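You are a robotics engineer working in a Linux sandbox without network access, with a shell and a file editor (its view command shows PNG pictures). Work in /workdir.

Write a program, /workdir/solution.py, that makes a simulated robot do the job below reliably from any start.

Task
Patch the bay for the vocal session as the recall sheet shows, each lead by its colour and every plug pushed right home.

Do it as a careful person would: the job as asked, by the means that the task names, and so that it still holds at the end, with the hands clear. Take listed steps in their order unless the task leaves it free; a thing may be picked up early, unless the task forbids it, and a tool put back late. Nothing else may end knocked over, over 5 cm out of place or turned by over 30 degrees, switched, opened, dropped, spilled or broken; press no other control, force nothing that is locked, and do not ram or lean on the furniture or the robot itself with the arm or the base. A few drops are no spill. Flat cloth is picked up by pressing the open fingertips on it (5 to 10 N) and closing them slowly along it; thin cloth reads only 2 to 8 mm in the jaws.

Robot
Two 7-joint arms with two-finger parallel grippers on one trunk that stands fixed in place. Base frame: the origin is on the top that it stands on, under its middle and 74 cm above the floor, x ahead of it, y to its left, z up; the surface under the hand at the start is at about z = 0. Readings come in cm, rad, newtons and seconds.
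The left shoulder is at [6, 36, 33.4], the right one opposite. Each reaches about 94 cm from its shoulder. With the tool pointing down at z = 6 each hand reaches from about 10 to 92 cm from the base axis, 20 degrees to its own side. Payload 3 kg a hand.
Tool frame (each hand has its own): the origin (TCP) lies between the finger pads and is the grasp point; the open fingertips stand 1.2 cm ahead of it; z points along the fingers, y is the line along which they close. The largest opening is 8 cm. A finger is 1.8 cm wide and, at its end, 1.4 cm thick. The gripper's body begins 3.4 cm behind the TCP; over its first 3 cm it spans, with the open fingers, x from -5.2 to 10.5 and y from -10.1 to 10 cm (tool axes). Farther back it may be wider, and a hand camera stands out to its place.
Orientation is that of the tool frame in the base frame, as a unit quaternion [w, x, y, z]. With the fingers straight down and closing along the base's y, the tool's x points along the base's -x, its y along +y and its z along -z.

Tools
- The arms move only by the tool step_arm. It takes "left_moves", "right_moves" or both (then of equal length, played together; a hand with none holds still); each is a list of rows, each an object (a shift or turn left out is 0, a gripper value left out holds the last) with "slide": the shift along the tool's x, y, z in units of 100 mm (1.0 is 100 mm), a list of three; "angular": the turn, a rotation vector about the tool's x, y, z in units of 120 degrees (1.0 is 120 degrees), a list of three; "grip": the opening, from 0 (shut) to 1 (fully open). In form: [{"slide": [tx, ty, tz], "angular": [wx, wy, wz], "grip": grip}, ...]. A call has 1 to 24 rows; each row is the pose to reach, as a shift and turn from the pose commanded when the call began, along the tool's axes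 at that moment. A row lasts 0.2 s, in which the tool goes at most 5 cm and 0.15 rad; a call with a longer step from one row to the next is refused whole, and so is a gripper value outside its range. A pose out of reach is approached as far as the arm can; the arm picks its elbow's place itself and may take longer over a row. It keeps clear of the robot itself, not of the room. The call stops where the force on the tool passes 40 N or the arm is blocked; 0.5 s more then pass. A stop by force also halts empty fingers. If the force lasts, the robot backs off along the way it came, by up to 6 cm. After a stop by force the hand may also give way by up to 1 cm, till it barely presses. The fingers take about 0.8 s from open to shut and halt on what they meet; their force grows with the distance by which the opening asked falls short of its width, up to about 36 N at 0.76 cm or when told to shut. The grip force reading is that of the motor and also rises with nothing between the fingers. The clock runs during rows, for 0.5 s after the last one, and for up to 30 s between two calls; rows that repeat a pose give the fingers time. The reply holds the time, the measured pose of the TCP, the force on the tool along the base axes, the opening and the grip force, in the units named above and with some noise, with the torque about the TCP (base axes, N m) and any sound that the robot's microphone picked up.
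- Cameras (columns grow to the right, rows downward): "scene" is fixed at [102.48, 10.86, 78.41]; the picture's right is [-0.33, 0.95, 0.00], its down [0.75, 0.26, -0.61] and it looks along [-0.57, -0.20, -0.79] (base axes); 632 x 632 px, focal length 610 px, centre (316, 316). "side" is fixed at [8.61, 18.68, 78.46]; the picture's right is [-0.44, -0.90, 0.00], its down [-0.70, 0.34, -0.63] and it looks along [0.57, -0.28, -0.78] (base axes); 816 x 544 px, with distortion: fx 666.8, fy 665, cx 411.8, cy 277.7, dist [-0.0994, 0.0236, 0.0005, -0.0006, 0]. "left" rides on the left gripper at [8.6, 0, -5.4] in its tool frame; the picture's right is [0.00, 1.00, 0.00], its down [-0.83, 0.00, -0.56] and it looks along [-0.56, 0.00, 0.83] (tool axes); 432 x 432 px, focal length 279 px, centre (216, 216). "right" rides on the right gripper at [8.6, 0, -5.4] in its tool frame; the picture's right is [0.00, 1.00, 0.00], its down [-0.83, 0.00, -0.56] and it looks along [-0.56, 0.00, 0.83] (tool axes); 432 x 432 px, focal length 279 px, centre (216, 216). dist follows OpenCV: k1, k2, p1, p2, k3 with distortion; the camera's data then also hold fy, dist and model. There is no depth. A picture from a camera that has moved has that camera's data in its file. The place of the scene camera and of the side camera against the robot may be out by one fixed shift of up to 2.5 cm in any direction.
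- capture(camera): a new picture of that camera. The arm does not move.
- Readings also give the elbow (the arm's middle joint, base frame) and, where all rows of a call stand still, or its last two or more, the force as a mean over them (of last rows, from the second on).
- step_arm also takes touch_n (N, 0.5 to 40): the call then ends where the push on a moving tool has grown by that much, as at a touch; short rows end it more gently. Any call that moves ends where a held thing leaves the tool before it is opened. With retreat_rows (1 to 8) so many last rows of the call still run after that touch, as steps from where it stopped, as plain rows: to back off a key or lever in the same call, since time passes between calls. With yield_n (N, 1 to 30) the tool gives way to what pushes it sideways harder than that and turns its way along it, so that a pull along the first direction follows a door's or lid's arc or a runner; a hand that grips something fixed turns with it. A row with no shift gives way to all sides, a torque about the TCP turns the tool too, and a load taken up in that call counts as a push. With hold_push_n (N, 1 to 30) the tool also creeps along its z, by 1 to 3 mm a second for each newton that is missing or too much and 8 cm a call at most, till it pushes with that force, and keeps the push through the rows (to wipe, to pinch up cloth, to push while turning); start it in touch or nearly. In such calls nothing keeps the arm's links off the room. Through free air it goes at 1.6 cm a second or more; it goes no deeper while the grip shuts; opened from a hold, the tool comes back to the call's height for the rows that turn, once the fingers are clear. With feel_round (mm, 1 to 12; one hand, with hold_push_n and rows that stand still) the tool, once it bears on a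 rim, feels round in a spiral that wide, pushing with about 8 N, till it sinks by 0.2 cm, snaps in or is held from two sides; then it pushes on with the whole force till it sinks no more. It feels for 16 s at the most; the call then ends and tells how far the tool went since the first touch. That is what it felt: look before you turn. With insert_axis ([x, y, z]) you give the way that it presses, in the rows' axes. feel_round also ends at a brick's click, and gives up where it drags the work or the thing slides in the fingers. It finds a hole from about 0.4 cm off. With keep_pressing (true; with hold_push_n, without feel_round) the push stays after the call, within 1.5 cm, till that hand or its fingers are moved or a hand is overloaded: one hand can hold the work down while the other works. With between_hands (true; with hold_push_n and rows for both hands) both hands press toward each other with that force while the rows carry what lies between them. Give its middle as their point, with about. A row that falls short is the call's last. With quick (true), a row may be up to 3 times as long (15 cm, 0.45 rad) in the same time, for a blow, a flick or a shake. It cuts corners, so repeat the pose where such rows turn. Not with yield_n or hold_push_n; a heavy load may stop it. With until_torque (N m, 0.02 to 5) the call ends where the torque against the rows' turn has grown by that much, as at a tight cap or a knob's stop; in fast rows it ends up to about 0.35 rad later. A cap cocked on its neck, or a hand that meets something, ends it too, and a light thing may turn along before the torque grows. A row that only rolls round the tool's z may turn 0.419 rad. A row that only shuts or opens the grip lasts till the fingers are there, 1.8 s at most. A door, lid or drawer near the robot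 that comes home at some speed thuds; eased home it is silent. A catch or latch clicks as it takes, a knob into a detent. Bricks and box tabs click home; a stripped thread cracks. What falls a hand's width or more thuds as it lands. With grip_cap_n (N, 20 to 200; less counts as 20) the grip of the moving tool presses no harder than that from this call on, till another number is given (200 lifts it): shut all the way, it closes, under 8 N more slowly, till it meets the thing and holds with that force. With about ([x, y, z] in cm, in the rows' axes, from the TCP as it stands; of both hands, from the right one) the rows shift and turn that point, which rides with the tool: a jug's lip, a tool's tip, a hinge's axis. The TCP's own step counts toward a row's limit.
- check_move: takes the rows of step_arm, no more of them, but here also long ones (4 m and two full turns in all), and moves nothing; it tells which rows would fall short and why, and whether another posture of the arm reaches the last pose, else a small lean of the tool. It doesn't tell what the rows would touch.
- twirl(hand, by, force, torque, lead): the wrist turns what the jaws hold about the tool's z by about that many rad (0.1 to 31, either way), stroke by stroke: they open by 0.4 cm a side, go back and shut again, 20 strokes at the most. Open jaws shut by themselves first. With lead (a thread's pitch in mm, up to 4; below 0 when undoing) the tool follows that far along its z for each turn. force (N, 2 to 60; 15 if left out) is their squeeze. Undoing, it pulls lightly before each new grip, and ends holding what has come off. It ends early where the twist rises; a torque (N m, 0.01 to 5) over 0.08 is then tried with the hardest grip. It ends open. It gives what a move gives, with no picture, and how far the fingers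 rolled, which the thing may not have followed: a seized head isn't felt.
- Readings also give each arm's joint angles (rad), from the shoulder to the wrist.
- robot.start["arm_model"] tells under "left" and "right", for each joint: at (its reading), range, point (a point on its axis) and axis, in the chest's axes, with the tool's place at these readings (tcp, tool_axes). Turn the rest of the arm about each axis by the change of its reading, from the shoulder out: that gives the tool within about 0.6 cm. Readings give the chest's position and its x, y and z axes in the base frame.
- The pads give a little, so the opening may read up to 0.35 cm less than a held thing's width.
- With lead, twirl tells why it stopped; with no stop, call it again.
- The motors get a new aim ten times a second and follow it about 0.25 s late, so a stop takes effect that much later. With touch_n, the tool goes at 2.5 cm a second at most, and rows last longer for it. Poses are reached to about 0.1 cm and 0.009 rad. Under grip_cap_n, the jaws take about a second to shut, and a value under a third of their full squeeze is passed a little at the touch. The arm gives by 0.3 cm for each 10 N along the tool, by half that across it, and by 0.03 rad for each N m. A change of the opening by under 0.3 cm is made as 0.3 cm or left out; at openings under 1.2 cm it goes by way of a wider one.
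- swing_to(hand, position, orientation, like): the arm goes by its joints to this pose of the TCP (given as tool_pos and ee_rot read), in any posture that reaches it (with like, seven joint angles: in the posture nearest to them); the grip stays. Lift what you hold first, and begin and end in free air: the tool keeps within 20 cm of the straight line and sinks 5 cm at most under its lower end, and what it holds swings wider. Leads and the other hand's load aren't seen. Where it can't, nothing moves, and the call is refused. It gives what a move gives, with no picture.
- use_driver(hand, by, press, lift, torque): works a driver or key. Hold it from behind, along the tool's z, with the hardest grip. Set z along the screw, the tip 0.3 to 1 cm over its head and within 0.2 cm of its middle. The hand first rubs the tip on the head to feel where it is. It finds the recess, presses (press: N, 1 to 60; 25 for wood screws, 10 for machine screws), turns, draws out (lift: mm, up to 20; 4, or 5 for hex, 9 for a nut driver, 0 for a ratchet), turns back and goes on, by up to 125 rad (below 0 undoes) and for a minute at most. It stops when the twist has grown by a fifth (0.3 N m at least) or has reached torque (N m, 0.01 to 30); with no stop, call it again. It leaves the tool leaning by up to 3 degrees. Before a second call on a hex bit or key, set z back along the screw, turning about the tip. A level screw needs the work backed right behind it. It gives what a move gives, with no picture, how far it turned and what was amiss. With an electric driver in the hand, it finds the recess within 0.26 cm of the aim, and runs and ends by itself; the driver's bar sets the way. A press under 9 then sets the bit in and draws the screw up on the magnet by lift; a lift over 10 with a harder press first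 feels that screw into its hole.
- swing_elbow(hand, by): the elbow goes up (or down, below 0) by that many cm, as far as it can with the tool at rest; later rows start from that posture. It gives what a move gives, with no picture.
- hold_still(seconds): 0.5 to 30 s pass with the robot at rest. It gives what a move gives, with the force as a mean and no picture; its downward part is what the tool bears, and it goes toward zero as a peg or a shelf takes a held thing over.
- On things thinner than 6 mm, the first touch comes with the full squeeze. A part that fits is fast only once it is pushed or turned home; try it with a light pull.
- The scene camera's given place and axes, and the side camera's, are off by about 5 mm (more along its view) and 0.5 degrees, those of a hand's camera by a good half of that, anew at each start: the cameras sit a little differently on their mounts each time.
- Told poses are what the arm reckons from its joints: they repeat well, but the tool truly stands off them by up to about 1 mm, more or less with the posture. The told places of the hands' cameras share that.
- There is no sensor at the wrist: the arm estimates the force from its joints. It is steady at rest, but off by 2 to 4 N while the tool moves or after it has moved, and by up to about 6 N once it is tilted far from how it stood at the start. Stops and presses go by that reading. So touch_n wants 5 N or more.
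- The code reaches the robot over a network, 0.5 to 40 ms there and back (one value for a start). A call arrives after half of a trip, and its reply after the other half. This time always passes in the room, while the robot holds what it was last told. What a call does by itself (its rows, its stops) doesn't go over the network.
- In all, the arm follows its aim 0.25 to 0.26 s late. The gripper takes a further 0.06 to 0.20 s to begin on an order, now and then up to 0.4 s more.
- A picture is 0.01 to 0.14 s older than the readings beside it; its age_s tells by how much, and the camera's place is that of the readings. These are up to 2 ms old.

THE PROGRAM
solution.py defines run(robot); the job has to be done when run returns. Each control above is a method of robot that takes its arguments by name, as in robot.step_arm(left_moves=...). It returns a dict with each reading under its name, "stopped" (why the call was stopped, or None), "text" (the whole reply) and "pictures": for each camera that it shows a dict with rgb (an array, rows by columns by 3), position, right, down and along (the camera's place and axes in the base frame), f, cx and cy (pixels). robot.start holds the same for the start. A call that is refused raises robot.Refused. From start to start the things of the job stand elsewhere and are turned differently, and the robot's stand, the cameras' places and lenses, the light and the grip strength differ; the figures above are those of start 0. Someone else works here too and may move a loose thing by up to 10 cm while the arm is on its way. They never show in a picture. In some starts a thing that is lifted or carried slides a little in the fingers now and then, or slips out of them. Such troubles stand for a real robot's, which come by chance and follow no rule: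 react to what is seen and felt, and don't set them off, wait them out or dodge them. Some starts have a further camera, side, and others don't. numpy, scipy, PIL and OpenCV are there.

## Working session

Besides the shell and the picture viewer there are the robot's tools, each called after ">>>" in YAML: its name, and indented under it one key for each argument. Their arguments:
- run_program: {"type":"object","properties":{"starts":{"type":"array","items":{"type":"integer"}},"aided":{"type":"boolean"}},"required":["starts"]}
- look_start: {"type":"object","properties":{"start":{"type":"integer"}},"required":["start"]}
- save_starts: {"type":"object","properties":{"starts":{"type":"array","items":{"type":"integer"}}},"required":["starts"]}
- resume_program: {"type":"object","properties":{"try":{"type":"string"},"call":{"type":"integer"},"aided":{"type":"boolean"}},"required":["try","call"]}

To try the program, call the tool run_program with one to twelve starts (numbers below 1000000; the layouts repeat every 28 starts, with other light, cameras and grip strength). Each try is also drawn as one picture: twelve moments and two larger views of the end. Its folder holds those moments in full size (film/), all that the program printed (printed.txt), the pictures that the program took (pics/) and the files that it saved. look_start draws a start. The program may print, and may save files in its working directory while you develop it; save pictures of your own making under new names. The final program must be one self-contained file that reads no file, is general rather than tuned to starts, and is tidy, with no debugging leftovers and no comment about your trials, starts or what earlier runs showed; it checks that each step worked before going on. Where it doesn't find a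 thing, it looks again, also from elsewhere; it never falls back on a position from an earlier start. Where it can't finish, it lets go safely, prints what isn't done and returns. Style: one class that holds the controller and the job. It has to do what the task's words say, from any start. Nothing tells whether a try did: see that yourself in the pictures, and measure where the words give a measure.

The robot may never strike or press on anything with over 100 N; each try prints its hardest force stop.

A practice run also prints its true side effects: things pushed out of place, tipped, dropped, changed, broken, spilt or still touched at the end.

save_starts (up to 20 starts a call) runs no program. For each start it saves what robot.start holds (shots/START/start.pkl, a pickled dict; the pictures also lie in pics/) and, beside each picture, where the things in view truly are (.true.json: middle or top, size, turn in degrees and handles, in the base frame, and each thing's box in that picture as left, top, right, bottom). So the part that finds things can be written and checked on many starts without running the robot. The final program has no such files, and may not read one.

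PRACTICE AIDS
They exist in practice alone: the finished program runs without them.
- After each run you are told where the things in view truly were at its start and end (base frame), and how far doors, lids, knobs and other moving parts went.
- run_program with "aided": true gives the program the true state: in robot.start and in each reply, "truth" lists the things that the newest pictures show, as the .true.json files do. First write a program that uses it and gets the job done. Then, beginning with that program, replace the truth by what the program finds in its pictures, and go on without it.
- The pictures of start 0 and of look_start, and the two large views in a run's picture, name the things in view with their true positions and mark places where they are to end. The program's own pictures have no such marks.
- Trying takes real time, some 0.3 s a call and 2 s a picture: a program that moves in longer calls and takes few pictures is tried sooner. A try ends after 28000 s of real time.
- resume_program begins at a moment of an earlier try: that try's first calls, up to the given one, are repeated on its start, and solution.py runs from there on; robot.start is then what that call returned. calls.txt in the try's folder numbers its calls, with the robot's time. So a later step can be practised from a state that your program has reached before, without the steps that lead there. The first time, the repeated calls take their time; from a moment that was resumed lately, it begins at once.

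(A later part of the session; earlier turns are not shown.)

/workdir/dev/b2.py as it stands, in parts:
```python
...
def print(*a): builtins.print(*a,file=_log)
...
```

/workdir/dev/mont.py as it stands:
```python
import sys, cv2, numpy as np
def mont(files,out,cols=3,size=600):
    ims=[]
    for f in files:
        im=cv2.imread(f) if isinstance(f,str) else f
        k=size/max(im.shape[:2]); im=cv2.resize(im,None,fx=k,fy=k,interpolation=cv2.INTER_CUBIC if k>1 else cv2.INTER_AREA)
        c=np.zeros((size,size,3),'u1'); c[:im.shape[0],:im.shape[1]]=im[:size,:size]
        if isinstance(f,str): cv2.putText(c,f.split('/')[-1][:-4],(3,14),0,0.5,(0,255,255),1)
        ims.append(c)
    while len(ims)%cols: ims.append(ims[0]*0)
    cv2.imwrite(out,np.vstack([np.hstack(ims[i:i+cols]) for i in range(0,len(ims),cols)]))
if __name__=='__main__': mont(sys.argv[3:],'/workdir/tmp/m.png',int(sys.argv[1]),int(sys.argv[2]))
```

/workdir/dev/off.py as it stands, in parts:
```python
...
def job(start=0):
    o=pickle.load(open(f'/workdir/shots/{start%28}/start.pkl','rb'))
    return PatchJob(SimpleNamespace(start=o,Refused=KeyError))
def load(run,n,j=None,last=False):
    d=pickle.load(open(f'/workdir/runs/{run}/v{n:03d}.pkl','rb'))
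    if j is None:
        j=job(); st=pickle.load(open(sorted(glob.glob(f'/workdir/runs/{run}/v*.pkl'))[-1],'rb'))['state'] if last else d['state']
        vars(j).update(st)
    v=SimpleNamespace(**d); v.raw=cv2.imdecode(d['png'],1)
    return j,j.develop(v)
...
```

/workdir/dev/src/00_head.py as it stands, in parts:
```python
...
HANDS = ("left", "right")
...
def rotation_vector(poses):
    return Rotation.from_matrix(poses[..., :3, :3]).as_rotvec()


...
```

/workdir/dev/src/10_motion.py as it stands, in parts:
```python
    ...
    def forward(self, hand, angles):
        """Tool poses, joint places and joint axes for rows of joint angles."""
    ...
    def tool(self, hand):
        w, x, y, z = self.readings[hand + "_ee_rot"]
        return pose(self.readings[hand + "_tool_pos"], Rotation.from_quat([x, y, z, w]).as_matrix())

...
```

```bash
cd /workdir; cat dev/src/00_head.py
```

```text
"""Patches a jack bay as its recall sheet shows.

Lengths are in cm. A pose is a 4x4 matrix. A plug is a 2x3 array: its shoulder (where
the metal shaft meets the barrel) and its axis (from the tip toward the cable).
A socket is (row, column); a heading is in degrees from the bay's front.
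"""
import itertools
from collections import Counter
from types import SimpleNamespace

import cv2
import numpy as np
from numpy.linalg import inv, norm
from scipy.optimize import least_squares
from scipy.spatial.transform import Rotation

HANDS = ("left", "right")
X, Y, Z = np.eye(3)

# The leads: hue (degrees) and its tolerance for each colour, and the plug's profile.
HUES = {"red": (0, 12), "orange": (24, 11), "yellow": (49, 13), "green": (135, 35),
        "purple": (272, 28), "white": None}
SHAFT, BARREL, RELIEF = 3.0, 2.8, 1.0
TIP_R, SHAFT_R, BARREL_R = 0.18, 0.315, 0.69
NUT = 0.15  # height of a plug's shoulder over the bay when it is home
HOME = 0.3  # a plug that is seen to stand out of its socket by more is not home
STEPS = 12  # the most steps spent on one lead
DOUBTFUL, LIKELY, SURE = 0.46, 0.57, 0.67  # how well a plug fits the pictures
OPEN = 2.0  # the fingers' opening round a plug
SNAG = 13  # a push or pull (N) that shows the moving hand has met something
FELL_SHORT = "the arm fell short"
STEEP = 28  # the least slant of the hand to a plug; only a socket holds the plug against it

# Samples of half a plug's outline: place (along, sideways), normal (likewise), radius of an end face.
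WHOLE_PLUG = np.array([(-SHAFT, 0, -1, 0, TIP_R)] * 2
                      + [(along, SHAFT_R, 0, 1, 0) for along in np.linspace(-2.4, -0.4, 6)]
                      + [(0, side, -1, 0, BARREL_R) for side in (0.1, 0.25, 0.4, 0.52)]
                      + [(along, BARREL_R, 0, 1, 0) for along in np.linspace(0.25, BARREL - 0.25, 8)]
                      + [(BARREL, side, 1, 0, BARREL_R) for side in (0.52, 0.58)]
                      + [(BARREL + along, 0.45 - 0.13 * along, 0, 1, 0) for along in (0.45, 0.65, 0.85)])
METAL = np.tile(WHOLE_PLUG[:, 0] < 0, 2)
PLUG_END = np.array([(-SHAFT, side, -1, 0, TIP_R) for side in (0.02, 0.06, 0.1)]
                    + [(-SHAFT + along, TIP_R + 0.45 * along, -0.46, 0.89, 0) for along in (0.06, 0.12, 0.18, 0.24)]
                    + [(along, SHAFT_R, 0, 1, 0) for along in np.linspace(-2.6, -0.3, 5)]
                    + [(0, side, -1, 0, BARREL_R) for side in np.linspace(0.4, 0.6, 6)]
                    + [(along, BARREL_R, 0, 1, 0) for along in np.linspace(0.15, 1, 6)])

# Balls along a plug and its cable: place, radius and how much it matters not to touch them.
PLUG_BALLS = np.array([[-2.6, -1.7, -0.8, 0.5, 1.4, 2.3, 3.4, 4.5, 6, 8, 11, 14],
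                       [SHAFT_R] * 3 + [BARREL_R] * 3 + [0.42] + [0.25] * 5,
                       [4, 4, 4, 8, 8, 8, 12, 4, 2, 1, 0.6, 0.3]])

# The bay: its frame lies amid the sockets' mouths, with y toward the lettered row.
REAR, FRONT = 0, 1
SOCKETS = np.array([[[(3.5 - column) * 3.1, (row - 0.5) * 4.2, 0] for column in range(8)]
                    for row in (REAR, FRONT)])
BAY_HEIGHT = 5.0
BAY_BOX = np.array([[-13.4, -5.5, -10], [13.4, 5.5, 0]])
CABLE_BOX = np.array([[-16, -8, -10], [17, 8, 17]])  # where the patched cables arch

# The sheet: its frame lies mid lower edge, with x to the reader's right and y up the page.
DOTS = np.array([[[(column - 3.5) * 4.457, height, 0] for column in range(8)]
                 for height in (21.25, 15.2)])
SHEET_SLOPE = 60
SHEET_BOX = np.array([[-22, 0, -15], [22, 31.5, 0.8]])

# What the arms keep out of: the mast between them and all beyond the work area.
ROOM_BOXES = np.array([[[-10, -5, 0], [9, 6, 120]], [[-99, -99, 0], [150, -58, 150]],
                       [[100, -99, 0], [150, 15, 35]]])
LINK_R = 7
PARK_PLACE = np.array([32, 44, 45])  # of the left hand; the right one parks opposite
PARK_BOX = np.array([[-25, 28, 36], [39, 60, 90]])

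# The hand as boxes in the tool frame; the finger is the one on +y, shut.
FINGER_BOXES = np.array([[[-0.9, 0, -0.8], [0.9, 1.4, 1.2]], [[-1, 0.3, -1.7], [1, 2.0, -0.8]],
                         [[-1, 0.8, -3.4], [1, 2.6, -1.7]]])
BODY_BOXES = np.array([[[-2.2, -10.1, -7], [2.2, 10.1, -3.4]], [[-3, -10.1, -11], [3, 10.1, -7]],
                       [[-5.2, -1.8, -8.3], [-2, 1.8, -4.7]], [[7.4, -1.6, -6.3], [10.2, 1.6, -4.9]],
                       [[7.4, -1.6, -8.8], [11.3, 1.6, -6.3]], [[2, -1, -10], [8, 1, -7.5]],
                       [[-4.6, -4.6, -22], [4.6, 4.6, -11]]])


def unit(v):
    return v / (norm(v, axis=-1, keepdims=True) + 1e-12)


def pose(position=(0, 0, 0), axes=np.eye(3)):
    result = np.eye(4)
    result[:3, :3], result[:3, 3] = axes, position
    return result


def turn(axis, degrees):
    return pose(axes=Rotation.from_rotvec(axis * np.radians(degrees)).as_matrix())


def frame(position, z, x):
    """The pose with this z axis, and its x axis as near to the given one as can be."""
    y = unit(np.cross(z, x))
    return pose(position, np.stack([np.cross(y, unit(z)), y, unit(z)], axis=1))


def transform(poses, points):
    """Points moved by one pose, or a list of points moved by each of many poses."""
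    if poses.ndim == 2:
        return points @ poses[:3, :3].T + poses[:3, 3]
    return points @ poses[:, :3, :3].transpose(0, 2, 1) + poses[:, None, :3, 3]


def moved(by, plug):
    return np.array([transform(by, plug[0]), by[:3, :3] @ plug[1]])


def middle(plug):
    """The middle of a plug's barrel."""
    return plug[0] + BARREL / 2 * plug[1]


def other_side(plug, plugs, side):
    """To which side (1 or -1) a plug's cable loops back, for a hand that comes from this side."""
    other = max(plugs, key=lambda other: norm(other[0] - plug[0]))
    return np.sign([1, 8] @ (other - plug) @ np.cross(side, plug[1]))


def rotation_vector(poses):
    return Rotation.from_matrix(poses[..., :3, :3]).as_rotvec()


def wrapped(degrees):
    return (degrees + 180) % 360 - 180


def lattice(*axes):
    return np.stack(np.meshgrid(*axes, indexing="ij"), axis=-1).reshape(-1, len(axes))


def ramp(value, low, high):
    return np.clip((value - low) / (high - low), 0, 1)


def box_gap(points, box):
    """Distance of points from a box; below zero inside it."""
    out = np.maximum(box[0] - points, points - box[1])
    return norm(np.maximum(out, 0), axis=-1) + np.minimum(out.max(axis=-1), 0)


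def hand_boxes(opening):
    finger = FINGER_BOXES + opening / 2 * Y
    return np.concatenate([finger, np.sort(finger * [1, -1, 1], axis=1), BODY_BOXES])


def box_points(box, spacing):
    return lattice(*(np.linspace(low, high, 3 + int((high - low) / spacing)) for low, high in box.T))


def camera_pose(picture):
    return frame(picture["position"], np.array(picture["along"]), np.array(picture["right"]))


def project(view, points):
    local = transform(inv(view.camera), points)
    return view.focal * local[..., :2] / np.maximum(local[..., 2:], 1e-3) + view.centre


def sample(image, pixels):
    """The image's values at these pixels; zero outside it."""
    flat = np.clip(pixels.reshape(-1, 2), -9, 9999).astype(np.float32)
    padded = np.pad(flat, ((0, -len(flat) % 1024), (0, 0))).reshape(-1, 1024, 2)
    values = cv2.remap(image.astype(np.float32, copy=False), padded, None, cv2.INTER_LINEAR)
    return values.reshape(-1, *image.shape[2:])[:len(flat)].reshape(pixels.shape[:-1] + image.shape[2:])


def blur(image, sigma):
    return cv2.GaussianBlur(image.astype(np.float32), (0, 0), sigma)


def disc(radius):
    return cv2.getStructuringElement(cv2.MORPH_ELLIPSE, (2 * int(radius) + 1,) * 2)


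def pixels_per_cm(view, point):
    return view.focal[0] / max(transform(inv(view.camera), point)[2], 8)


def against_ground(view, scale):
    """The log ratio of each pixel's colours to those of its surroundings."""
    ground = cv2.medianBlur(view.raw, 2 * int(3 * scale) + 1) + np.float32(10)
    return np.log((blur(view.raw, 0.7) + 10) / ground)


def colour_map(view, colour, scale):
    """How much each pixel looks like a lead of this colour (0 to 1), at scale pixels per cm."""
    hue, saturation, value = cv2.split(cv2.cvtColor(blur(view.rgb, 0.7), cv2.COLOR_RGB2HSV))
    if HUES[colour]:
        centre, tolerance = HUES[colour]
        off = abs((hue - centre + 180) % 360 - 180) / tolerance
        return ramp(off, 1.15, 0.75) * ramp(saturation, 0.22, 0.48) * ramp(value, 0.05, 0.12)
    ratio = against_ground(view, scale)
    light = ratio.mean(axis=2) + 3 * np.clip(blur(ratio[..., 0] - ratio[..., 2], 1), 0, 0.05)
    peak = np.clip(cv2.dilate(light, disc(0.3 * scale)), 0.33, 0.8)
    burnt_out = ramp(view.raw.min(axis=2), 215, 240)
    return ramp(light / peak, 0.2, 0.6) * np.maximum(ramp(saturation, 0.32, 0.22), burnt_out)


def outline(plugs, eye, samples=WHOLE_PLUG):
    """Points on each plug's outline as seen from the eye, and their outward normals."""
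    along, sideways, lengthwise, outward, rim = np.vstack([samples, samples * [1, -1, 1, -1, 1]]).T[..., None]
    shoulder, axis = plugs[:, None, 0], plugs[:, None, 1]
    spine = shoulder + along * axis
    sight = unit(spine - eye)
    slant = (sight * axis).sum(axis=-1, keepdims=True)
    across = unit(np.cross(axis, shoulder - eye))
    bulge = -np.sign(slant) * lengthwise * np.sqrt(np.maximum(rim ** 2 - sideways ** 2, 0))
    return (spine + sideways * across + bulge * np.cross(across, axis),
            lengthwise * unit(axis - slant * sight) + outward * across)


def grip(slant):
    """The tool's pose in the frame of a plug (z to its tip) that the pads hold at this slant."""
    angle = np.radians(slant)
    offset = 1.2 * np.sin(angle) + 0.9 * abs(np.cos(angle)) - BARREL_R
    return pose([offset, 0, -np.interp(slant, [30, 45, 90], [2.35, 2.28, 1.5])]) @ turn(Y, -slant)


def cheapest(options):
    return min(filter(None, options), key=lambda option: option.cost, default=None)


def held_at(slant):
    """A plug in the tool frame, as the pads hold it at this slant."""
    return moved(inv(grip(slant)), [0 * Z, -Z])


class PatchJob:
    """The controller of both arms and the job.

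    A step that goes wrong raises RuntimeError; a move for which there is no way raises
    LookupError, with nothing moved.
    """

    def __init__(self, robot):
        self.robot = robot
        self.readings = dict(robot.start)
        self.random = np.random.default_rng(0)
        self.arms = {hand: self.arm_model(hand) for hand in HANDS}
        self.aim = {hand: self.tool(hand) for hand in HANDS}
        self.grey = {name: np.full(3, 128.0) for name in robot.start["pictures"]}
        self.correction = {name: np.eye(4) for name in robot.start["pictures"]}
        self.mount = {hand: inv(self.tool(hand)) @ camera_pose(robot.start["pictures"][hand]) for hand in HANDS}
        self.parked = set()
        self.bay = None
        self.bay_for = {}  # the bay's pose as each arm reckons it
        self.sheet = None
        self.patch = {}  # colour: (rear socket, front socket)
        self.proud = {}  # socket: how far its plug stands out of it; 0 once it has snapped home
        self.jammed = set()  # sockets whose plug has to come out again
        self.detours = Counter()  # how often a lead has been moved to be easier to take
        self.sounds = ""  # what has been heard in this step
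        self.setbacks = dict.fromkeys(HUES, 0)  # steps in a row that went wrong
        self.loose = {colour: [] for colour in HUES}  # plugs last seen out of the sockets
```

```bash
cd /workdir; cat dev/src/40_plan.py dev/src/50_hands.py
```

```text
    # ---------------------------------------------------------------- planning

    def out(self, colour):
        """How many of a lead's plugs are out of the sockets."""
        return sum(socket not in self.proud for socket in self.patch[colour])

    def anchor(self, colour, socket=None):
        """Where a lead is tethered by a plug in another socket than this one, if it is."""
        ends = [end for end in self.patch[colour] if end in self.proud and end != socket]
        return self.socket_place(ends[0]) if ends else None

    def seat_pose(self, hand, held, socket, heading, proud=0):
        """The tool's pose that stands the held plug in a socket, with the hand on this side."""
        upright = frame(self.socket_place(socket, hand) + proud * Z, -Z, self.direction(heading))
        return upright @ inv(frame(held[0], -held[1], X - Z))

    def lead_in(self, colour, socket, heading):
        """The way to just over a socket, as shifts from where the tool ends up.

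        A free lead comes in low from the front, so that its other plug ends up leaning on the
        bay. A tethered plug goes round the front of the arches and comes straight down, since a
        cable that meets its shaft gets caught under its shoulder; after a setback it comes down
        slantwise, to nudge aside what lies over the socket.
        """
        front, side, over = self.direction(0), self.direction(heading), (SHAFT + 1.1) * Z
        if self.anchor(colour, socket) is None:
            return [12 * front + 11 * Z, 10 * front + over, over]
        beside = 4.5 * side + (15.5 if socket[0] == REAR else 10) * Z
        ahead = max(6 - SOCKETS[socket][1] - beside @ front, 0) * front
        lower = 2.5 * side + 7.3 * Z if self.setbacks[colour] % 3 == 2 else 0.4 * side + beside[2] * 0.75 * Z
        return [beside + ahead, beside, lower, over]

    def choose_seat(self, colour, hand, held, socket, posture):
        """The best side for the hand at a socket, and the posture from which to come in.

        Where the hand cannot go all the way down as it holds the plug, the seat is staged:
        the plug goes in half way and is then taken more steeply.
        """
        def in_the_way(tools):
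            return (self.crowding(tools, 1.6, self.seated_plug(socket))
                    + np.where(self.hand_gap(tools, OPEN) > 0.3, 0, np.inf))

        anchor = self.anchor(colour, socket)
        tethered = anchor is not None
        free = np.arange(-30, 31, 5) if socket[0] == FRONT else np.array([-110, -100, -90, -80, 80, 90, 100, 110])
        headings = np.arange(-150, 151, 10) if tethered else free
        tools = np.array([self.seat_pose(hand, held, socket, heading) for heading in headings])
        steep = tools @ frame(held[0], -held[1], X - Z) @ grip(STEEP)
        starts = np.array([pose(self.lead_in(colour, socket, heading)[0]) for heading in headings]) @ tools
        angles, cost = self.postures(hand, tools)
        if tethered:
            near, near_cost = self.postures(hand, tools, posture)
            angles, cost = np.where((near_cost < cost + 2)[:, None], near, angles), np.minimum(near_cost, cost + 2)
        angles, start_cost = self.postures(hand, starts, angles)
        direct, staged = in_the_way(tools), 2 + np.maximum(in_the_way(pose(1.1 * Z) @ tools), in_the_way(steep))
        cost += start_cost / 2 + np.minimum(direct, staged)
        if tethered:
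            harmless = 175 + 6 * norm(self.socket_place(socket) - anchor)
            twist = abs(self.twist(hand, posture, angles, anchor, socket))
            cost += np.interp(twist - harmless, [0, 100, 300], [0, 25, 40])
            cost += 10 * ramp(abs(angles - posture).max(axis=1), 2.3, 3)
        cost += abs(headings) / (12 if socket[0] == FRONT else 80)
        best = cost.argmin()
        return SimpleNamespace(cost=cost[best], heading=headings[best], staged=staged[best] < direct[best],
                               angles=angles[best])

    def twist(self, hand, start, ends, anchor, socket):
        """How far the cable is twisted on the way to each posture over a socket; much twist throws a loop."""
        tools = self.forward(hand, np.linspace(start, ends, 12).reshape(-1, 7))[0]
        turned = np.diff(self.heading(tools[:, :3, 1]).reshape(12, -1), axis=0)
        swept = self.heading(self.socket_place(socket) - anchor) - self.heading(tools[0, :3, 3] - anchor)
        return wrapped(turned).sum(axis=0) - 2 * wrapped(swept)

    def grasps(self, hand, plug, hold, opening=OPEN, skew=0):
        """The ways for a hand to take a plug with this hold; fingers that come askew turn it as they shut."""
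        pads = pose(hold[2, 3] * Z)
        approach = pads @ turn(X, skew) @ inv(pads) @ hold
        opening += 2.5 * abs(np.tan(np.radians(skew)))
        upright = plug[1, 2] > 0.7
        natural = frame(plug[0], -plug[1], self.direction(0) if upright else Z)
        rolls = np.arange(-180, 180, 7.5)
        frames = np.array([natural @ turn(Z, roll) for roll in rolls])
        clear = self.hand_gap(frames @ approach, opening) > -0.3
        if not clear.any():
            return []
        rolls, frames = rolls[clear], frames[clear]
        tools = frames @ approach
        backs = unit(frames[:, :3, 0] + (2 if self.over_bay(plug) and upright else 0.2) * plug[1])
        starts = np.array([pose(9 * back) for back in backs]) @ tools
        angles, cost = self.postures(hand, tools)
        angles, start_cost = self.postures(hand, starts, angles)
        crowding = self.crowding(tools, opening, plug)
        cost += start_cost / 2 + crowding + abs(rolls) / (6 if not upright else 60 if self.over_bay(plug) else 10)
        cost += np.where(self.hand_gap(starts, opening) > 1, 0, np.inf)
        return [SimpleNamespace(cost=cost[k], crowding=crowding[k], hand=hand, plug=plug, hold=hold, approach=approach,
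                                opening=opening, side=frames[k, :3, 0], back=backs[k], angles=angles[k])
                for k in np.flatnonzero(np.isfinite(cost))]

    def over_bay(self, plug):
        x, y, _ = transform(inv(self.bay), middle(plug))
        return abs(x) < BAY_BOX[1, 0] and y < BAY_BOX[1, 1]

    def choose_grasp(self, colour, plugs, socket=None, slants=(44, 51, 60, 70), makeshifts=((0, 0),)):
        """The best way to take one of these plugs: for a socket, or just to lay it elsewhere.

        A makeshift hold stays so far shy of the usual depth and comes at the plug so many degrees askew.
        """
        options = []
        for (shy, skew), (rank, slant), hand in itertools.product(makeshifts, enumerate(slants), self.bay_for):
            handicap = rank * (rank + 1) + 15 * shy + abs(skew) / 5
            if cheapest(options) and cheapest(options).cost < handicap:
                continue
            hold = pose(shy * X + abs(skew) / 100 * Z) @ grip(slant)
            grasps = [grasp for plug in plugs for grasp in self.grasps(hand, plug, hold, skew=skew)
                      if grasp.crowding < (25 if self.over_bay(plug) else 8)]
            for grasp in grasps:
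                grasp.cost += handicap + (hand in self.parked) + self.random.uniform(0, 2 * self.setbacks[colour])
            for _ in range(3 if socket and self.anchor(colour, socket) is not None else 1):
                grasp = cheapest(grasps)
                grasps = [other for other in grasps if other.side @ grasp.side < 0.8]
                if grasp and socket:
                    seat = self.choose_seat(colour, hand, held_at(slant), socket, grasp.angles)
                    grasp.cost, grasp.socket, grasp.heading = grasp.cost + seat.cost, socket, seat.heading
                options.append(grasp)
        return cheapest(grasp for grasp in options if grasp and grasp.cost < 60)

    def choose_first(self, colour, plug, plugs):
        """The best way to begin a free lead with this one of its plugs, and the socket for it."""
        rear, front = self.patch[colour]
        options = []
        for socket in [front] if (FRONT, rear[1]) in self.proud else [front, rear]:
            grasp = self.choose_grasp(colour, [plug], socket)
            if grasp:
                hang = 5 * other_side(plug, plugs, grasp.side) * turn(Z, grasp.heading)[:3, 0]
                grasp.cost += self.second_cost(colour, socket, hang)
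                options += [grasp] if grasp.cost < 90 else []
        return cheapest(options)

    def choose_with_room(self, colour, plugs):
        """The best way to begin a free lead if no loose plug were in the way."""
        loose, self.loose = self.loose, {}
        grasp = cheapest(self.choose_first(colour, plug, plugs) for plug in plugs)
        self.loose = loose
        return grasp

    def second_cost(self, colour, first, hang):
        """The cost of the second plug, if it hangs so from the first and comes to lean on the bay's front."""
        x, y, _ = SOCKETS[first] + hang
        if y < -0.5:
            return np.inf
        leaning = moved(self.bay, [[x, BAY_BOX[1, 1] + 1.4, SHAFT - BAY_HEIGHT], unit(Z - 0.3 * Y)])
        self.proud[first] = 0
        grasp = self.choose_grasp(colour, [leaning], self.patch[colour][first[0] == REAR], slants=[44])
        del self.proud[first]
        return (grasp.cost if grasp else 50) + 25 * ramp(abs(x), 11, 15)

    def choose_spot(self, colour, grasp):
        """A plug's frame where it has room on the table and a hand can take it, and the posture to lay it there."""
        anchor, own = self.anchor(colour), grasp.plug
        yaws = np.arange(-30, 31, 15) if anchor is None else [-95, -70, 70, 95]
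        spots = np.array([frame(transform(self.bay, np.array([x, y, BARREL_R - BAY_HEIGHT])), -self.direction(yaw), Z)
                          for x, y, yaw in lattice(np.arange(-26, 26, 1.5), [10, 12, 15, 18], yaws)])
        laid = np.stack([spots[:, :3, 3], -spots[:, :3, 2]], axis=1)
        cost = norm(laid - own, axis=2) @ [0.4, 1] + self.random.uniform(0, 1 + 2 * self.setbacks[colour], len(laid))
        body = transform(spots, np.outer([2, 0, -1.5, -3], Z))
        for plug in sum(self.loose.values(), []):
            if norm(middle(plug) - middle(own)) > 1.2:
                lead = plug[0] + np.outer(np.arange(-SHAFT, 17), plug[1])
                cost += 10 * ramp(norm(body[:, :, None] - lead, axis=3).min(axis=(1, 2)), 4, 1.5)
        if anchor is None:
            others = [plug for plug in self.loose[colour] if plug is not own] or [own]
            cost += [8 * (other_side(plug, others, Z) * other_side(own, others, Z) < 0) for plug in laid]
        else:
            cost += np.interp(norm(laid[:, 0] + 8 * laid[:, 1] - anchor, axis=1), [13, 19, 30], [0, 17, 300])
        cost[np.minimum(self.hand_gap(spots @ grip(44), 3), self.hand_gap(spots @ grasp.hold, 3)) < -0.3] += 100
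        spots, cost = spots[np.argsort(cost)[:250]], np.sort(cost)[:250]
        angles, awkward = self.postures(grasp.hand, spots @ grasp.hold, None if anchor is None else grasp.angles)
        cost += awkward + self.crowding(spots @ grasp.hold, OPEN, own) + self.crowding(spots @ grip(44), OPEN, own) / 2
        if anchor is not None:  # a long turn would wind the cable round the fingers
            turned = rotation_vector(inv(self.forward(grasp.hand, grasp.angles[None])[0]) @ spots @ grasp.hold)
            cost += 60 * ramp(norm(turned, axis=1), 2, 3)
        for hand, yaw in itertools.product(self.bay_for, (-10, 10)):
            cost += np.minimum(self.postures(hand, spots @ turn(X, yaw) @ grip(44))[1], 10) / 2
        return spots[cost.argmin()], angles[cost.argmin()]

    def choose_relay(self, colour, plugs):
        """The best way to lay a lead elsewhere; its cost includes that of beginning the lead from there."""
        options = []
        for plug in plugs:
            grasp = self.choose_grasp(colour, [plug], None, (90, 70, 110, 45), lattice([0, 0.3], [0, -30, 30, -52, 52]))
            if grasp:
                grasp.spot, grasp.end_angles = self.choose_spot(colour, grasp)
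                if self.out(colour) == 2:
                    laid = moved(grasp.spot, [0 * Z, -Z])
                    self.loose[colour] = [laid if other is plug else other for other in plugs]
                    then = self.choose_first(colour, laid, self.loose[colour])
                    self.loose[colour] = plugs
                    grasp.cost += then.cost if then else 90
                options.append(grasp)
        return cheapest(options)

    # ---------------------------------------------------------------- handling plugs

    def holds_plug(self, hand):
        return 0.95 < self.opening(hand) < 1.6

    def check_hold(self, hand):
        if not self.holds_plug(hand):
            raise RuntimeError("no plug is in the fingers")

    def reach(self, colour, grasp):
        """Puts the open fingers round a plug and tells where it is in the tool frame."""
        def tool_for(plug, back):
            return frame(plug[0] + back * grasp.back, -plug[1], grasp.side) @ grasp.approach

        hand = grasp.hand
        self.set_fingers(hand, 2.6)
        self.travel(hand, grasp.angles)
        self.move_freely(hand, tool_for(grasp.plug, 3), pace=1.5)
        plug = grasp.plug if self.socket_of(grasp.plug) else self.confirm(colour, hand, grasp.plug, grasp.side)
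        self.set_fingers(hand, grasp.opening)
        self.move(hand, *(tool_for(plug, back) for back in (2.5, 0.6, 0.35, 0.2, 0.1, 0, 0)), pace=1, touch_n=18)
        return moved(inv(self.tool(hand)), plug)

    def pick(self, colour, grasp):
        """Takes a plug, loose or in a socket, by its barrel and tells how it sits in the tool frame."""
        held = self.reach(colour, grasp)
        if norm(transform(grasp.approach, held[0])) > 0.6:
            raise RuntimeError("the fingers met something on the way to the plug")
        self.set_fingers(grasp.hand, 0)
        self.proud.pop(self.socket_of(grasp.plug), None)
        self.check_hold(grasp.hand)
        self.loose[colour] = []
        return np.array([held[0] * [1, 0, 1], unit(held[1] * [1, 0, 1])])

    def lift(self, colour, grasp, socket=None):
        """Lifts a plug on its way to a socket or the table; a free lead has to come clear of the bay altogether."""
        hand, front, over_bay = grasp.hand, self.direction(0), self.over_bay(grasp.plug)
        if self.out(colour) == 2:
            height, ahead = (31, 22) if over_bay else (7.5, 14)
        else:
            height, ahead = (7.5, 12) if socket is None else (9, 7) if socket[0] == FRONT else (18, -9)
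        _, y, z = transform(inv(self.bay), self.aim[hand][:3, 3])
        top = max(height, 18) if over_bay else height
        way = [self.shifted(hand, (up - z) * Z + max(out - y, 0) * front) @ self.wrist_relief(hand)
               for up, out in ((top, y), (top, min(ahead, 7)), (height, ahead))]
        if z < 8:
            self.move_freely(hand, self.shifted(hand, 4 * Z if over_bay else 5 * Z + 1.5 * front * (y < 9)), pace=2)
        for heading in (0, 90, -90, 0):
            caught = self.snags(hand, *way, force=SNAG + 2)
            self.check_hold(hand)
            if not caught:
                return
            self.snags(hand, self.shifted(hand, 5 * self.direction(heading) - 3 * Z))
        raise RuntimeError("the hand or the lead is caught")

    def stand_up(self, hand, goal):
        """Rolls the wrist toward a posture on the spot, so that the lead hangs clear of the others."""
        angles, arm = self.joints(hand), self.arms[hand]
        roll = np.clip((goal - angles)[[4, 6]] @ [np.cos(goal[5]), 1], -np.pi, np.pi)
        angles[6] = np.clip(angles[6] + roll, arm.low[6] + 0.15, arm.high[6] - 0.15)
        tool = self.forward(hand, angles[None])[0]
        angles, cost = self.postures(hand, pose(max(0, 19 - tool[0, 2, 3]) * Z) @ tool, angles)
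        self.swing(hand, angles[np.isfinite(cost)])

    def carry(self, colour, hand, held, socket):
        """Brings the held plug over a socket; tells how it sits then, and how it is to go in if it can."""
        for attempt in range(3):
            seat = self.choose_seat(colour, hand, held, socket, self.joints(hand))
            if not np.isfinite(seat.cost):
                return held, None
            if self.out(colour) == 2 and not attempt:
                self.stand_up(hand, seat.angles)
            self.glide(hand, seat.angles)
            before, held = held, self.held_plug(hand, held)
            if norm(held - before) < 0.3:
                break
        seated = self.seat_pose(hand, held, socket, seat.heading)
        self.move_freely(hand, *(pose(by) @ seated for by in self.lead_in(colour, socket, seat.heading)), pace=1.5)
        return self.held_plug(hand, held, trust=0.1), seat

    def push(self, hand, force):
        """Feels round for the socket and pushes down; tells whether the plug was felt to go in."""
        felt = self.step(hand, [self.aim[hand]] * 4, hold_push_n=force, feel_round=3,
                         insert_axis=(-self.aim[hand][2, :3]).tolist())
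        self.check_hold(hand)
        return "it sank" in (felt or "")

    def snapped(self):
        return self.sounds.rfind("snap") > self.sounds.rfind("pop")

    def standing_out(self, hand, held, socket):
        """How far the held plug stands out of the socket, if its shaft is in it."""
        pads = [1, 2] @ moved(self.tool(hand), held)
        return norm(pads - self.socket_place(socket, hand)) - 2

    def insert(self, hand, held, socket, seat):
        """Feels the plug into the socket and pushes it home; tells whether it found the socket.

        The camera is least sure how a plug leans toward or away from it, so after a miss the
        hand tries again farther forward and back, unless the plug is seen to sit differently.
        """
        forward, others = 0, iter((0.4, -0.4, 0.9, 0, 1.4, -0.9, 0.5, 1.9, 0))
        for _ in range(9):
            aside = pose(-forward * self.direction(seat.heading))
            over, close = (aside @ self.seat_pose(hand, held, socket, seat.heading, SHAFT + gap) for gap in (0.8, 0.15))
            self.move(hand, over, close, pace=0.5, touch_n=15)
            sank = self.push(hand, 11)
            if sank and self.standing_out(hand, held, socket) > SHAFT - 0.65:
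                sank = self.push(hand, 14)
            if self.standing_out(hand, held, socket) < SHAFT - (0.65 if sank else 1.4):
                self.drive_home(hand, held, socket, seat)
                return True
            self.move_freely(hand, self.shifted(hand, max((close - self.aim[hand])[2, 3] + 2.2, 0) * Z), pace=0.5)
            before, held = held, self.held_plug(hand, held, trust=0.05)
            forward = 0 if norm([1, -SHAFT] @ (held - before)) > 0.6 else next(others)
        return False

    def drive_home(self, hand, held, socket, seat):
        """Straightens a plug that has entered its socket, or takes it anew, and pushes till it snaps."""
        staged = seat.staged
        for attempt in itertools.count():
            proud = max(self.standing_out(hand, held, socket), HOME)
            self.proud[socket] = 0 if self.snapped() else proud
            if self.snapped():
                return
            if attempt == 5:
                self.jammed |= {socket} if proud < 0.8 else set()
                raise RuntimeError("the plug would not go home")
            if proud < 1.7 and (staged or attempt) or attempt == 3:
                staged = False
                self.set_fingers(hand, OPEN)
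                self.move(hand, self.seat_pose(hand, held_at(STEEP), socket, seat.heading, proud), pace=0.5, touch_n=20)
                self.set_fingers(hand, 0)
                self.check_hold(hand)
                held = moved(inv(self.tool(hand)), self.seated_plug(socket, hand))
            else:
                self.move(hand, self.seat_pose(hand, held, socket, seat.heading, proud), pace=0.3, touch_n=15)
            self.push(hand, 12 if staged else 30 if attempt else 27)

    def release(self, colour, hand):
        """Lets go of a plug in its socket and draws the hand out from among the cables."""
        self.set_fingers(hand, OPEN)
        away = unit(self.aim[hand][:3, 0] * [1, 1, 0])
        backward = self.out(colour) or transform(inv(self.bay), self.aim[hand][:3, 3])[1] > 0
        way = [(7, 4), (7, 12)] if backward else [(2, 4), (5, 11), (5, 20)]
        for share in (1, 0.75, 0.5):
            tools = np.array([self.shifted(hand, share * back * away + up * Z) for back, up in way])
            if np.isfinite(self.postures(hand, tools, self.joints(hand))[1]).all():
                break
        if self.snags(hand, *tools):
            self.unhook(hand)

    def lay(self, colour, grasp):
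        """Lays the held plug on the spot chosen for it."""
        hand, lying = grasp.hand, grasp.spot @ grasp.hold
        self.lift(colour, grasp)
        self.glide(hand, self.postures(hand, (pose(11 * Z) @ lying)[None], grasp.end_angles)[0][0])
        self.move_freely(hand, pose(4 * Z) @ lying, pace=2)
        self.move(hand, pose(0.2 * Z) @ lying, touch_n=15)
        self.set_fingers(hand, OPEN)
        self.loose[colour] = [moved(grasp.spot, [0 * Z, -Z])]
        self.move_freely(hand, self.shifted(hand, 12 * Z), pace=2, touch_n=SNAG)

    def relay(self, colour, grasp):
        """Lays a lead where a hand can take it for the bay."""
        self.pick(colour, grasp)
        self.lay(colour, grasp)

    def make_room(self, colour, wanted):
        """Pushes aside what lies against a plug, by spreading the fingers at its shaft or its cable."""
        options = [grasp for hand, plug, along in itertools.product(self.bay_for, self.loose[colour], (3, -3))
                   for grasp in self.grasps(hand, plug, pose([0.12, 0, along]) @ grip(90), 1.3)]
        if not options:
            raise RuntimeError(f"no hand can take a {colour} plug")
        for grasp in options:
            grasp.cost += self.random.uniform(0, 2) + (3 if wanted and wanted.plug is not grasp.plug else 0)
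        grasp = cheapest(options)
        self.reach(colour, grasp)
        self.set_fingers(grasp.hand, 6)
        self.move_freely(grasp.hand, self.shifted(grasp.hand, 12 * Z), pace=2)
        self.survey([other for other in self.patch if self.loose[other]])

    def rise(self, hand):
        """Takes an empty hand gently up into free air, and tells whether it got there."""
        away = unit(self.aim[hand][:3, 0] * [1, 1, 0])
        height = np.clip(26 - self.aim[hand][2, 3], 4, 20)
        tools = np.array([self.shifted(hand, height * (Z + 0.25 * way)) for way in (away, self.direction(0))])
        return not self.snags(hand, tools[np.minimum(self.hand_gap(tools, OPEN), 3).argmax()])

    def unhook(self, hand):
        """Frees a hand that has caught a cable: it sinks a little, steps aside and rises again."""
        for heading in (0, 0, 90, -90, 180, 0):
            self.snags(hand, self.shifted(hand, -1.5 * Z), pace=0.5, force=20)
            aside = self.shifted(hand, 3 * turn(Z, heading)[:3, :3] @ unit(self.aim[hand][:3, 0] * [1, 1, 0]))
            if self.hand_gap(aside[None], 3)[0] > 0:
                self.snags(hand, aside, opening=3, pace=0.5)
            if self.rise(hand):
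                return

    def set_down(self, hand):
        """Lowers a held plug to the table in front of the bay."""
        _, y, z = transform(inv(self.bay), self.aim[hand][:3, 3])
        up, ahead = max(16 - z, 0) * Z * (y < 6), max(12 - y, 0) * self.direction(0)
        if not self.snags(hand, self.shifted(hand, up), self.shifted(hand, up + ahead), pace=0.5):
            tools = np.array([self.shifted(hand, -down * Z) for down in range(40)])
            self.snags(hand, tools[max(np.argmax(self.hand_gap(tools, OPEN) < 2.5) - 1, 0)], pace=0.5)

    def recover(self):
        """Sets down a loose plug that is held, lets go and takes the working hand back into free air."""
        for hand in set(HANDS) - self.parked:
            self.aim[hand] = self.tool(hand)
            place = self.aim[hand][:3, 3]
            if self.holds_plug(hand) and all(norm(middle(self.seated_plug(socket)) - place) > 2.5
                                             for socket in self.proud):
                self.set_down(hand)
            self.set_fingers(hand, max(self.opening(hand), OPEN))
            self.snags(hand, self.shifted(hand, -3 * self.aim[hand][:3, 2] + 2 * Z), pace=0.5)
            if not self.rise(hand):
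                self.unhook(hand)
```

```bash
cd /workdir; cat dev/src/90_tail.py; cat dev/p1.py; cat dev/p4.py; cat dev/off.py
```

```text
    # ---------------------------------------------------------------- the job

    def prepare(self, attempt):
        """Finds the bay and reads the sheet; each attempt begins with another camera."""
        for hand in HANDS:
            self.move_freely(hand, self.shifted(hand, max(0, 40 - self.aim[hand][2, 3]) * Z), opening=8)
        for hand in HANDS:
            self.park(hand)
        cameras = [name for name in ("scene", "side", "right", "left") if name in self.grey]
        for name in cameras[attempt:] + cameras[:attempt]:
            self.bay = self.spot_bay(self.look(name))
            if self.bay is not None:
                break
        else:
            raise RuntimeError("the bay was not found")
        self.sheet = self.bay @ pose([0, -6, -BAY_HEIGHT]) @ turn(Z, 180) @ turn(X, SHEET_SLOPE)
        self.calibrate("left")
        self.read_sheet()
        self.calibrate("right")

    def locate(self, colour):
        """Finds a lead's loose plugs: where they should be, else on the table, else on the bay."""
        def as_noted():
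            places = [middle(plug) for plug in self.loose[colour]]
            return places and self.find(colour, places[0], 9, places[0][2] + 1.5)

        def at_bay(x, y, z):
            return self.find(colour, transform(self.bay, np.array([x, y, z])), 12, 10)

        x = np.mean([SOCKETS[socket][0] for socket in self.patch[colour]])
        if not (as_noted() or at_bay(x, 7, -1)):
            self.survey([colour])
            return as_noted() or at_bay(9, 1, 1) or at_bay(-9, 1, 1)
        return self.loose[colour]

    def reseat(self, colour, socket):
        """Pushes home a plug that stands out of its socket; failing that, it counts as jammed."""
        self.jammed.add(socket)
        grasp = self.choose_grasp(colour, [self.seated_plug(socket)], slants=(STEEP, 42))
        if grasp is None:
            raise RuntimeError("no hand can push its plug home")
        held = self.pick(colour, grasp)
        self.proud[socket] = max(self.standing_out(grasp.hand, held, socket), HOME)
        self.push(grasp.hand, 30)
        self.drive_home(grasp.hand, held, socket, SimpleNamespace(heading=self.heading(grasp.side), staged=False))
        self.jammed.remove(socket)
        self.release(colour, grasp.hand)

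    def plug_in(self, colour, grasp):
        """Takes a plug and puts it home; if it comes to sit badly in the fingers, it is laid down instead."""
        hand, held = grasp.hand, self.pick(colour, grasp)
        self.lift(colour, grasp, grasp.socket)
        held, seat = self.carry(colour, hand, held, grasp.socket)
        if seat and self.insert(hand, held, grasp.socket, seat):
            return self.release(colour, hand)
        grasp.plug, grasp.hold = moved(self.tool(hand), held), inv(frame(held[0], -held[1], X - Z))
        grasp.angles = self.joints(hand)
        grasp.spot, grasp.end_angles = self.choose_spot(colour, grasp)
        self.lay(colour, grasp)
        raise RuntimeError("the plug could not be set in as it was held")

    def replug(self, colour, socket, target):
        """Draws a plug out and high up and sets it in the target socket, so that its lead falls differently."""
        self.jammed.discard(socket)
        plug, proud = self.seated_plug(socket), self.proud.pop(socket)
        grasp = self.choose_grasp(colour, [plug], target) if target else self.choose_relay(colour, [plug])
        self.proud[socket] = proud
        if grasp is None:
            raise RuntimeError("no hand can draw its plug out")
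        (self.plug_in if target else self.relay)(colour, grasp)

    def advance(self, colour):
        """Takes the next step that a lead needs."""
        rear, front = self.patch[colour]
        for socket in (front, rear):
            if self.proud.get(socket):
                return self.replug(colour, socket, socket) if socket in self.jammed else self.reseat(colour, socket)
        if self.out(colour) == 2:
            return self.begin_lead(colour)
        return self.finish_lead(colour, *((rear, front) if front in self.proud else (front, rear)))

    def begin_lead(self, colour):
        """Plugs in a lead's first plug, or first makes that easier; after setbacks it tries each way in turn."""
        plugs, setbacks = self.locate(colour), self.setbacks[colour] % 4
        if not plugs:
            raise RuntimeError(f"the {colour} lead was not found")
        ways = {self.plug_in: setbacks < 2 and cheapest(self.choose_first(colour, plug, plugs) for plug in plugs)}
        if not ways[self.plug_in] or ways[self.plug_in].cost > 12:
            ways[self.relay] = setbacks < 3 and self.choose_relay(colour, plugs)
            ways[self.make_room] = self.choose_with_room(colour, plugs)
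        costs = {way: grasp.cost + (way != self.plug_in) * (8 + 20 * self.detours[colour, way])
                 for way, grasp in ways.items() if grasp}
        way = min(costs, key=costs.get, default=self.make_room)
        self.detours[colour, way] += 1
        way(colour, ways.get(way))

    def finish_lead(self, colour, socket, other):
        """Plugs in a lead's second plug; if that cannot be taken, it moves it or the first."""
        plugs, setbacks = self.locate(colour), self.setbacks[colour] % 4
        grasp = setbacks < 2 and self.choose_grasp(colour, plugs, socket)
        if grasp:
            return self.plug_in(colour, grasp)
        grasp = setbacks < 3 and self.choose_relay(colour, plugs)
        self.detours[colour, socket] += 1
        if grasp and self.detours[colour, socket] % 3:
            return self.relay(colour, grasp)
        self.detours[colour, self.replug] += 1
        return self.replug(colour, other, (None, other, socket)[self.detours[colour, self.replug] % 3])

    def unfinished(self):
        """The leads still to do; short spans come first, so that the longer ones arch over them."""
        def span(colour):
            (_, rear), (_, front) = self.patch[colour]
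            return abs(rear - front), rear

        return [colour for colour in sorted(self.patch, key=span)
                if any(self.proud.get(socket) != 0 for socket in self.patch[colour])]

    def attempt(self, step, *arguments):
        """Takes a step and tells whether it worked; if not, it lets go and backs off."""
        try:
            step(*arguments)
            return True
        except (RuntimeError, LookupError, ValueError) as trouble:
            print(f"Setback: {trouble}")
            if step != self.recover:
                self.attempt(self.recover)
            return False

    def patch_leads(self):
        """Works on each lead until it is home; one that gives trouble waits till the others are done."""
        steps = dict.fromkeys(self.patch, 0)
        while self.unfinished():
            colour = min(self.unfinished(), key=lambda colour: steps[colour] // 6)
            if steps[colour] == STEPS:
                return
            steps[colour] += 1
            self.sounds = ""
            worked = self.attempt(self.advance, colour)
            self.setbacks[colour] = 0 if worked else self.setbacks[colour] + 1
            if not worked or "pop" in self.sounds or not self.unfinished():
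                self.attempt(self.inspect)

    def work(self):
        if any(self.attempt(self.prepare, attempt) for attempt in range(3)):
            self.attempt(self.survey, list(self.patch))
            self.patch_leads()
        for hand in HANDS:
            self.attempt(self.park, hand)
        if not self.patch:
            print("Not done: the bay or its recall sheet could not be made out.")
        elif self.unfinished():
            print("Not done: these leads are not home:", ", ".join(self.unfinished()))
        else:
            print("Done: the bay is patched as the recall sheet shows.")


def run(robot):
    PatchJob(robot).work()
from off import *
from p2 import setup
from multiprocessing import Pool
import json
def one(s):
    j=setup(s); out=[];t0=time.time()
    w=[t for f in glob.glob(f'../shots/{s}/pics/000_scene.true.json') for t in json.load(open(f))['things'] if 'white jack' in t['name']][0]
    j.loose['white']=[np.array([[w['centre'][0]+d,w['centre'][1]-9.7,.69],Y]) for d in (-2,2)]
    def G(g): return f'{g.hand[0]}{np.degrees(np.arccos(g.hold[2,2])):.0f}/c{g.cost:.0f}%s/%.0f'%(g.plug[0,:2].round(),j.heading(g.plug[1])) if g else 'NONE'
    for c in j.unfinished():
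        r,f=j.patch[c]; pl=j.loose[c]
        if pl and (c in('yellow','red','purple')):
            g=cheapest(j.choose_first(c,p,pl) for p in pl)
            out.append(f'| {c[0]}:'+G(g)+('%s%d'%('RF'[g.socket[0]],g.heading) if g else ''))
            if g is None or g.cost>15:
                e=j.choose_relay(c,pl)
                out.append(('RELAY ' if e and (not g or e.cost+12<g.cost) else 'no ')+G(e)+('->%s/%.0f'%(e.spot[:2,3].round(),j.heading(-e.spot[:3,2])) if e else ''))
        j.loose[c]=[]; j.proud[f]=0; j.proud[r]=0
    return ' '.join([str(s),*out,'%.0fs'%(time.time()-t0)]).replace('[ ','[').replace('.','')
for r in Pool(2).imap(one,map(int,sys.argv[1:])): print(r,flush=True)
from off import *
j=job(); vars(j).update(pickle.load(open('/workdir/runs/019_start23/s637.pkl','rb')))
for c in j.loose: j.loose[c]=[]
for x in (58,48):
 for y in (-14.5,-13.5,-12.5,-11.5,-9):
  row=[]
  for a in (-30,-10,0,15,165,180,200):
    p=np.array([[x,y,.69],[np.cos(np.radians(a)),np.sin(np.radians(a)),0]])
    if j.room_gap(p[0]+3.8*p[1]+Z)<.3 or j.room_gap(p[0]-3*p[1]+Z)<.3: row.append('   x   '); continue
    j.loose['yellow']=[p]; t=time.time(); g=j.choose_relay('yellow',[p])
    row.append('none   ' if not g else 'c%2.0f o%.1f'%(g.cost,g.opening))
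  print(x,y,' | '.join(row),'%.1fs'%(time.time()-t))
import pickle, glob, time, sys
from sol import *
from mont import mont
np.set_printoptions(precision=2, suppress=True, linewidth=200)
def job(start=0):
    o=pickle.load(open(f'/workdir/shots/{start%28}/start.pkl','rb'))
    return PatchJob(SimpleNamespace(start=o,Refused=KeyError))
def load(run,n,j=None,last=False):
    d=pickle.load(open(f'/workdir/runs/{run}/v{n:03d}.pkl','rb'))
    if j is None:
        j=job(); st=pickle.load(open(sorted(glob.glob(f'/workdir/runs/{run}/v*.pkl'))[-1],'rb'))['state'] if last else d['state']
        vars(j).update(st)
    v=SimpleNamespace(**d); v.raw=cv2.imdecode(d['png'],1)
    return j,j.develop(v)
def show(v,plugs=(),k=2,gain=None,img=None):
    im=v.raw[:,:,::-1] if img is None else cv2.cvtColor((np.clip(img,0,1)*255).astype('u1'),cv2.COLOR_GRAY2BGR)
    im=cv2.resize(im,None,fx=k,fy=k,interpolation=cv2.INTER_CUBIC)
    if gain: im=cv2.convertScaleAbs(im,alpha=gain)
    for p in plugs:
        for uv in project(v,outline(np.array(p)[None],v.camera[:3,3])[0][0]): cv2.circle(im,tuple(int(x) for x in (uv+.5)*k),1,(255,0,255),-1)
    cv2.putText(im,'v%d %s'%(v.n,v.name),(3,22),0,.8,(0,255,255),2)
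    return im
def truth(v,colour):
    return [t for t in v.truth or [] if t['name']==colour+' jack plug']
if __name__=='__main__':
    run=sys.argv[1]; ims=[]
    for a in sys.argv[4:]:
        lo,hi=(a.split('-')+[a])[:2]
        for n in range(int(lo),int(hi)+1):
            v=load(run,n)[1]; ims.append(show(v,gain=min(1.6,150/np.median(v.raw))))
    mont(ims,'/workdir/tmp/m.png',int(sys.argv[2]),int(sys.argv[3]))
```

```bash
cd /workdir/dev; cat p2.py | head -30; python3 - <<'E'
from off import *
j=job(0)
for h in HANDS:
    a=j.arms[h]
    print(h,a.axes[6],a.tool[:3,2],a.low,a.high)
    t=j.forward(h,np.array([a.at,a.at+[0,0,0,0,0,0,.1]]))[0]
    print(rotation_vector(inv(t[0])@t[1]))
E
python3 - <<'E'
import json,glob
for s in (0,3,4,17,21):
    d=json.load(open(f'/workdir/shots/{s}/pics/000_scene.true.json'))
    print(s,[(t['name'],t.get('centre') or t.get('top')) for t in d['things'] if 'jack' not in t['name'] and 'lead' not in t['name']][:12])
E
```

```text
from off import *
import json
from multiprocessing import Pool
def setup(s):
    j=job(s)
    th={tuple(t['centre']):t for f in glob.glob(f'../shots/{s}/pics/000_s*.true.json') for t in json.load(open(f))['things'] if 'plug' in t['name']}.values()
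    y=-26 if s in(3,4,21) else -21
    j.bay=pose([52,y,5]); j.bay_for={h:j.bay for h in HANDS}; j.sheet=j.bay@pose([0,-14 if s%2 else -9.5,-5])@turn(Z,180)@turn(X,60)
    j.patch=dict(red=((0,1),(1,0)),orange=((0,4),(1,6)),yellow=((0,2),(1,2)),green=((0,0),(1,3)),purple=((0,3),(1,1)),white=((0,7),(1,5)))
    for t in th:
        ax=turn(Z,t['yaw']-180)[:3,1]; j.loose[t['name'].split()[0]].append(np.array([np.array([*t['centre'][:2],.69])-.4*ax,ax]))
    return j
def one(s):
    j=setup(s); out=[]
    for c in ('yellow','red'):
        o=[]
        if not j.loose[c]: continue
        for sl in (44,51,58,65,72,80):
            best=[]
            for sock in j.patch[c]:
                g=j.choose_grasp(c,j.loose[c],sock,slants=[sl])
                best.append('-' if g is None else '%s%d:%.0f'%(g.hand[0],g.heading,g.cost))
            o.append('/'.join(best))
        out.append(c[0]+'%s%.0f '%(j.loose[c][0][0,:2].round(),j.heading(j.loose[c][0][1]))+' '.join(o))
        for k in j.patch[c]: j.proud[k]=0
        j.loose[c]=[]
    return '%d '%s+'\n   '.join(out)
if __name__=='__main__':
    for r in Pool(4).map(one,list(map(int,sys.argv[1:]))): print(r)
left [ 0. -0.  1.] [-0.  0. -1.] [-2.86 -1.73 -2.86  0.1  -2.86 -0.58 -3.65] [2.86 1.73 2.86 3.04 2.86 3.12 2.08]
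[-0.   0.  -0.1]
right [ 0. -0. -1.] [ 0. -0. -1.] [-2.86 -1.73 -2.86  0.1  -2.86 -0.58 -3.65] [2.86 1.73 2.86 3.04 2.86 3.12 2.08]
[-0.   0.   0.1]
0 []
3 []
4 []
17 []
21 []
```

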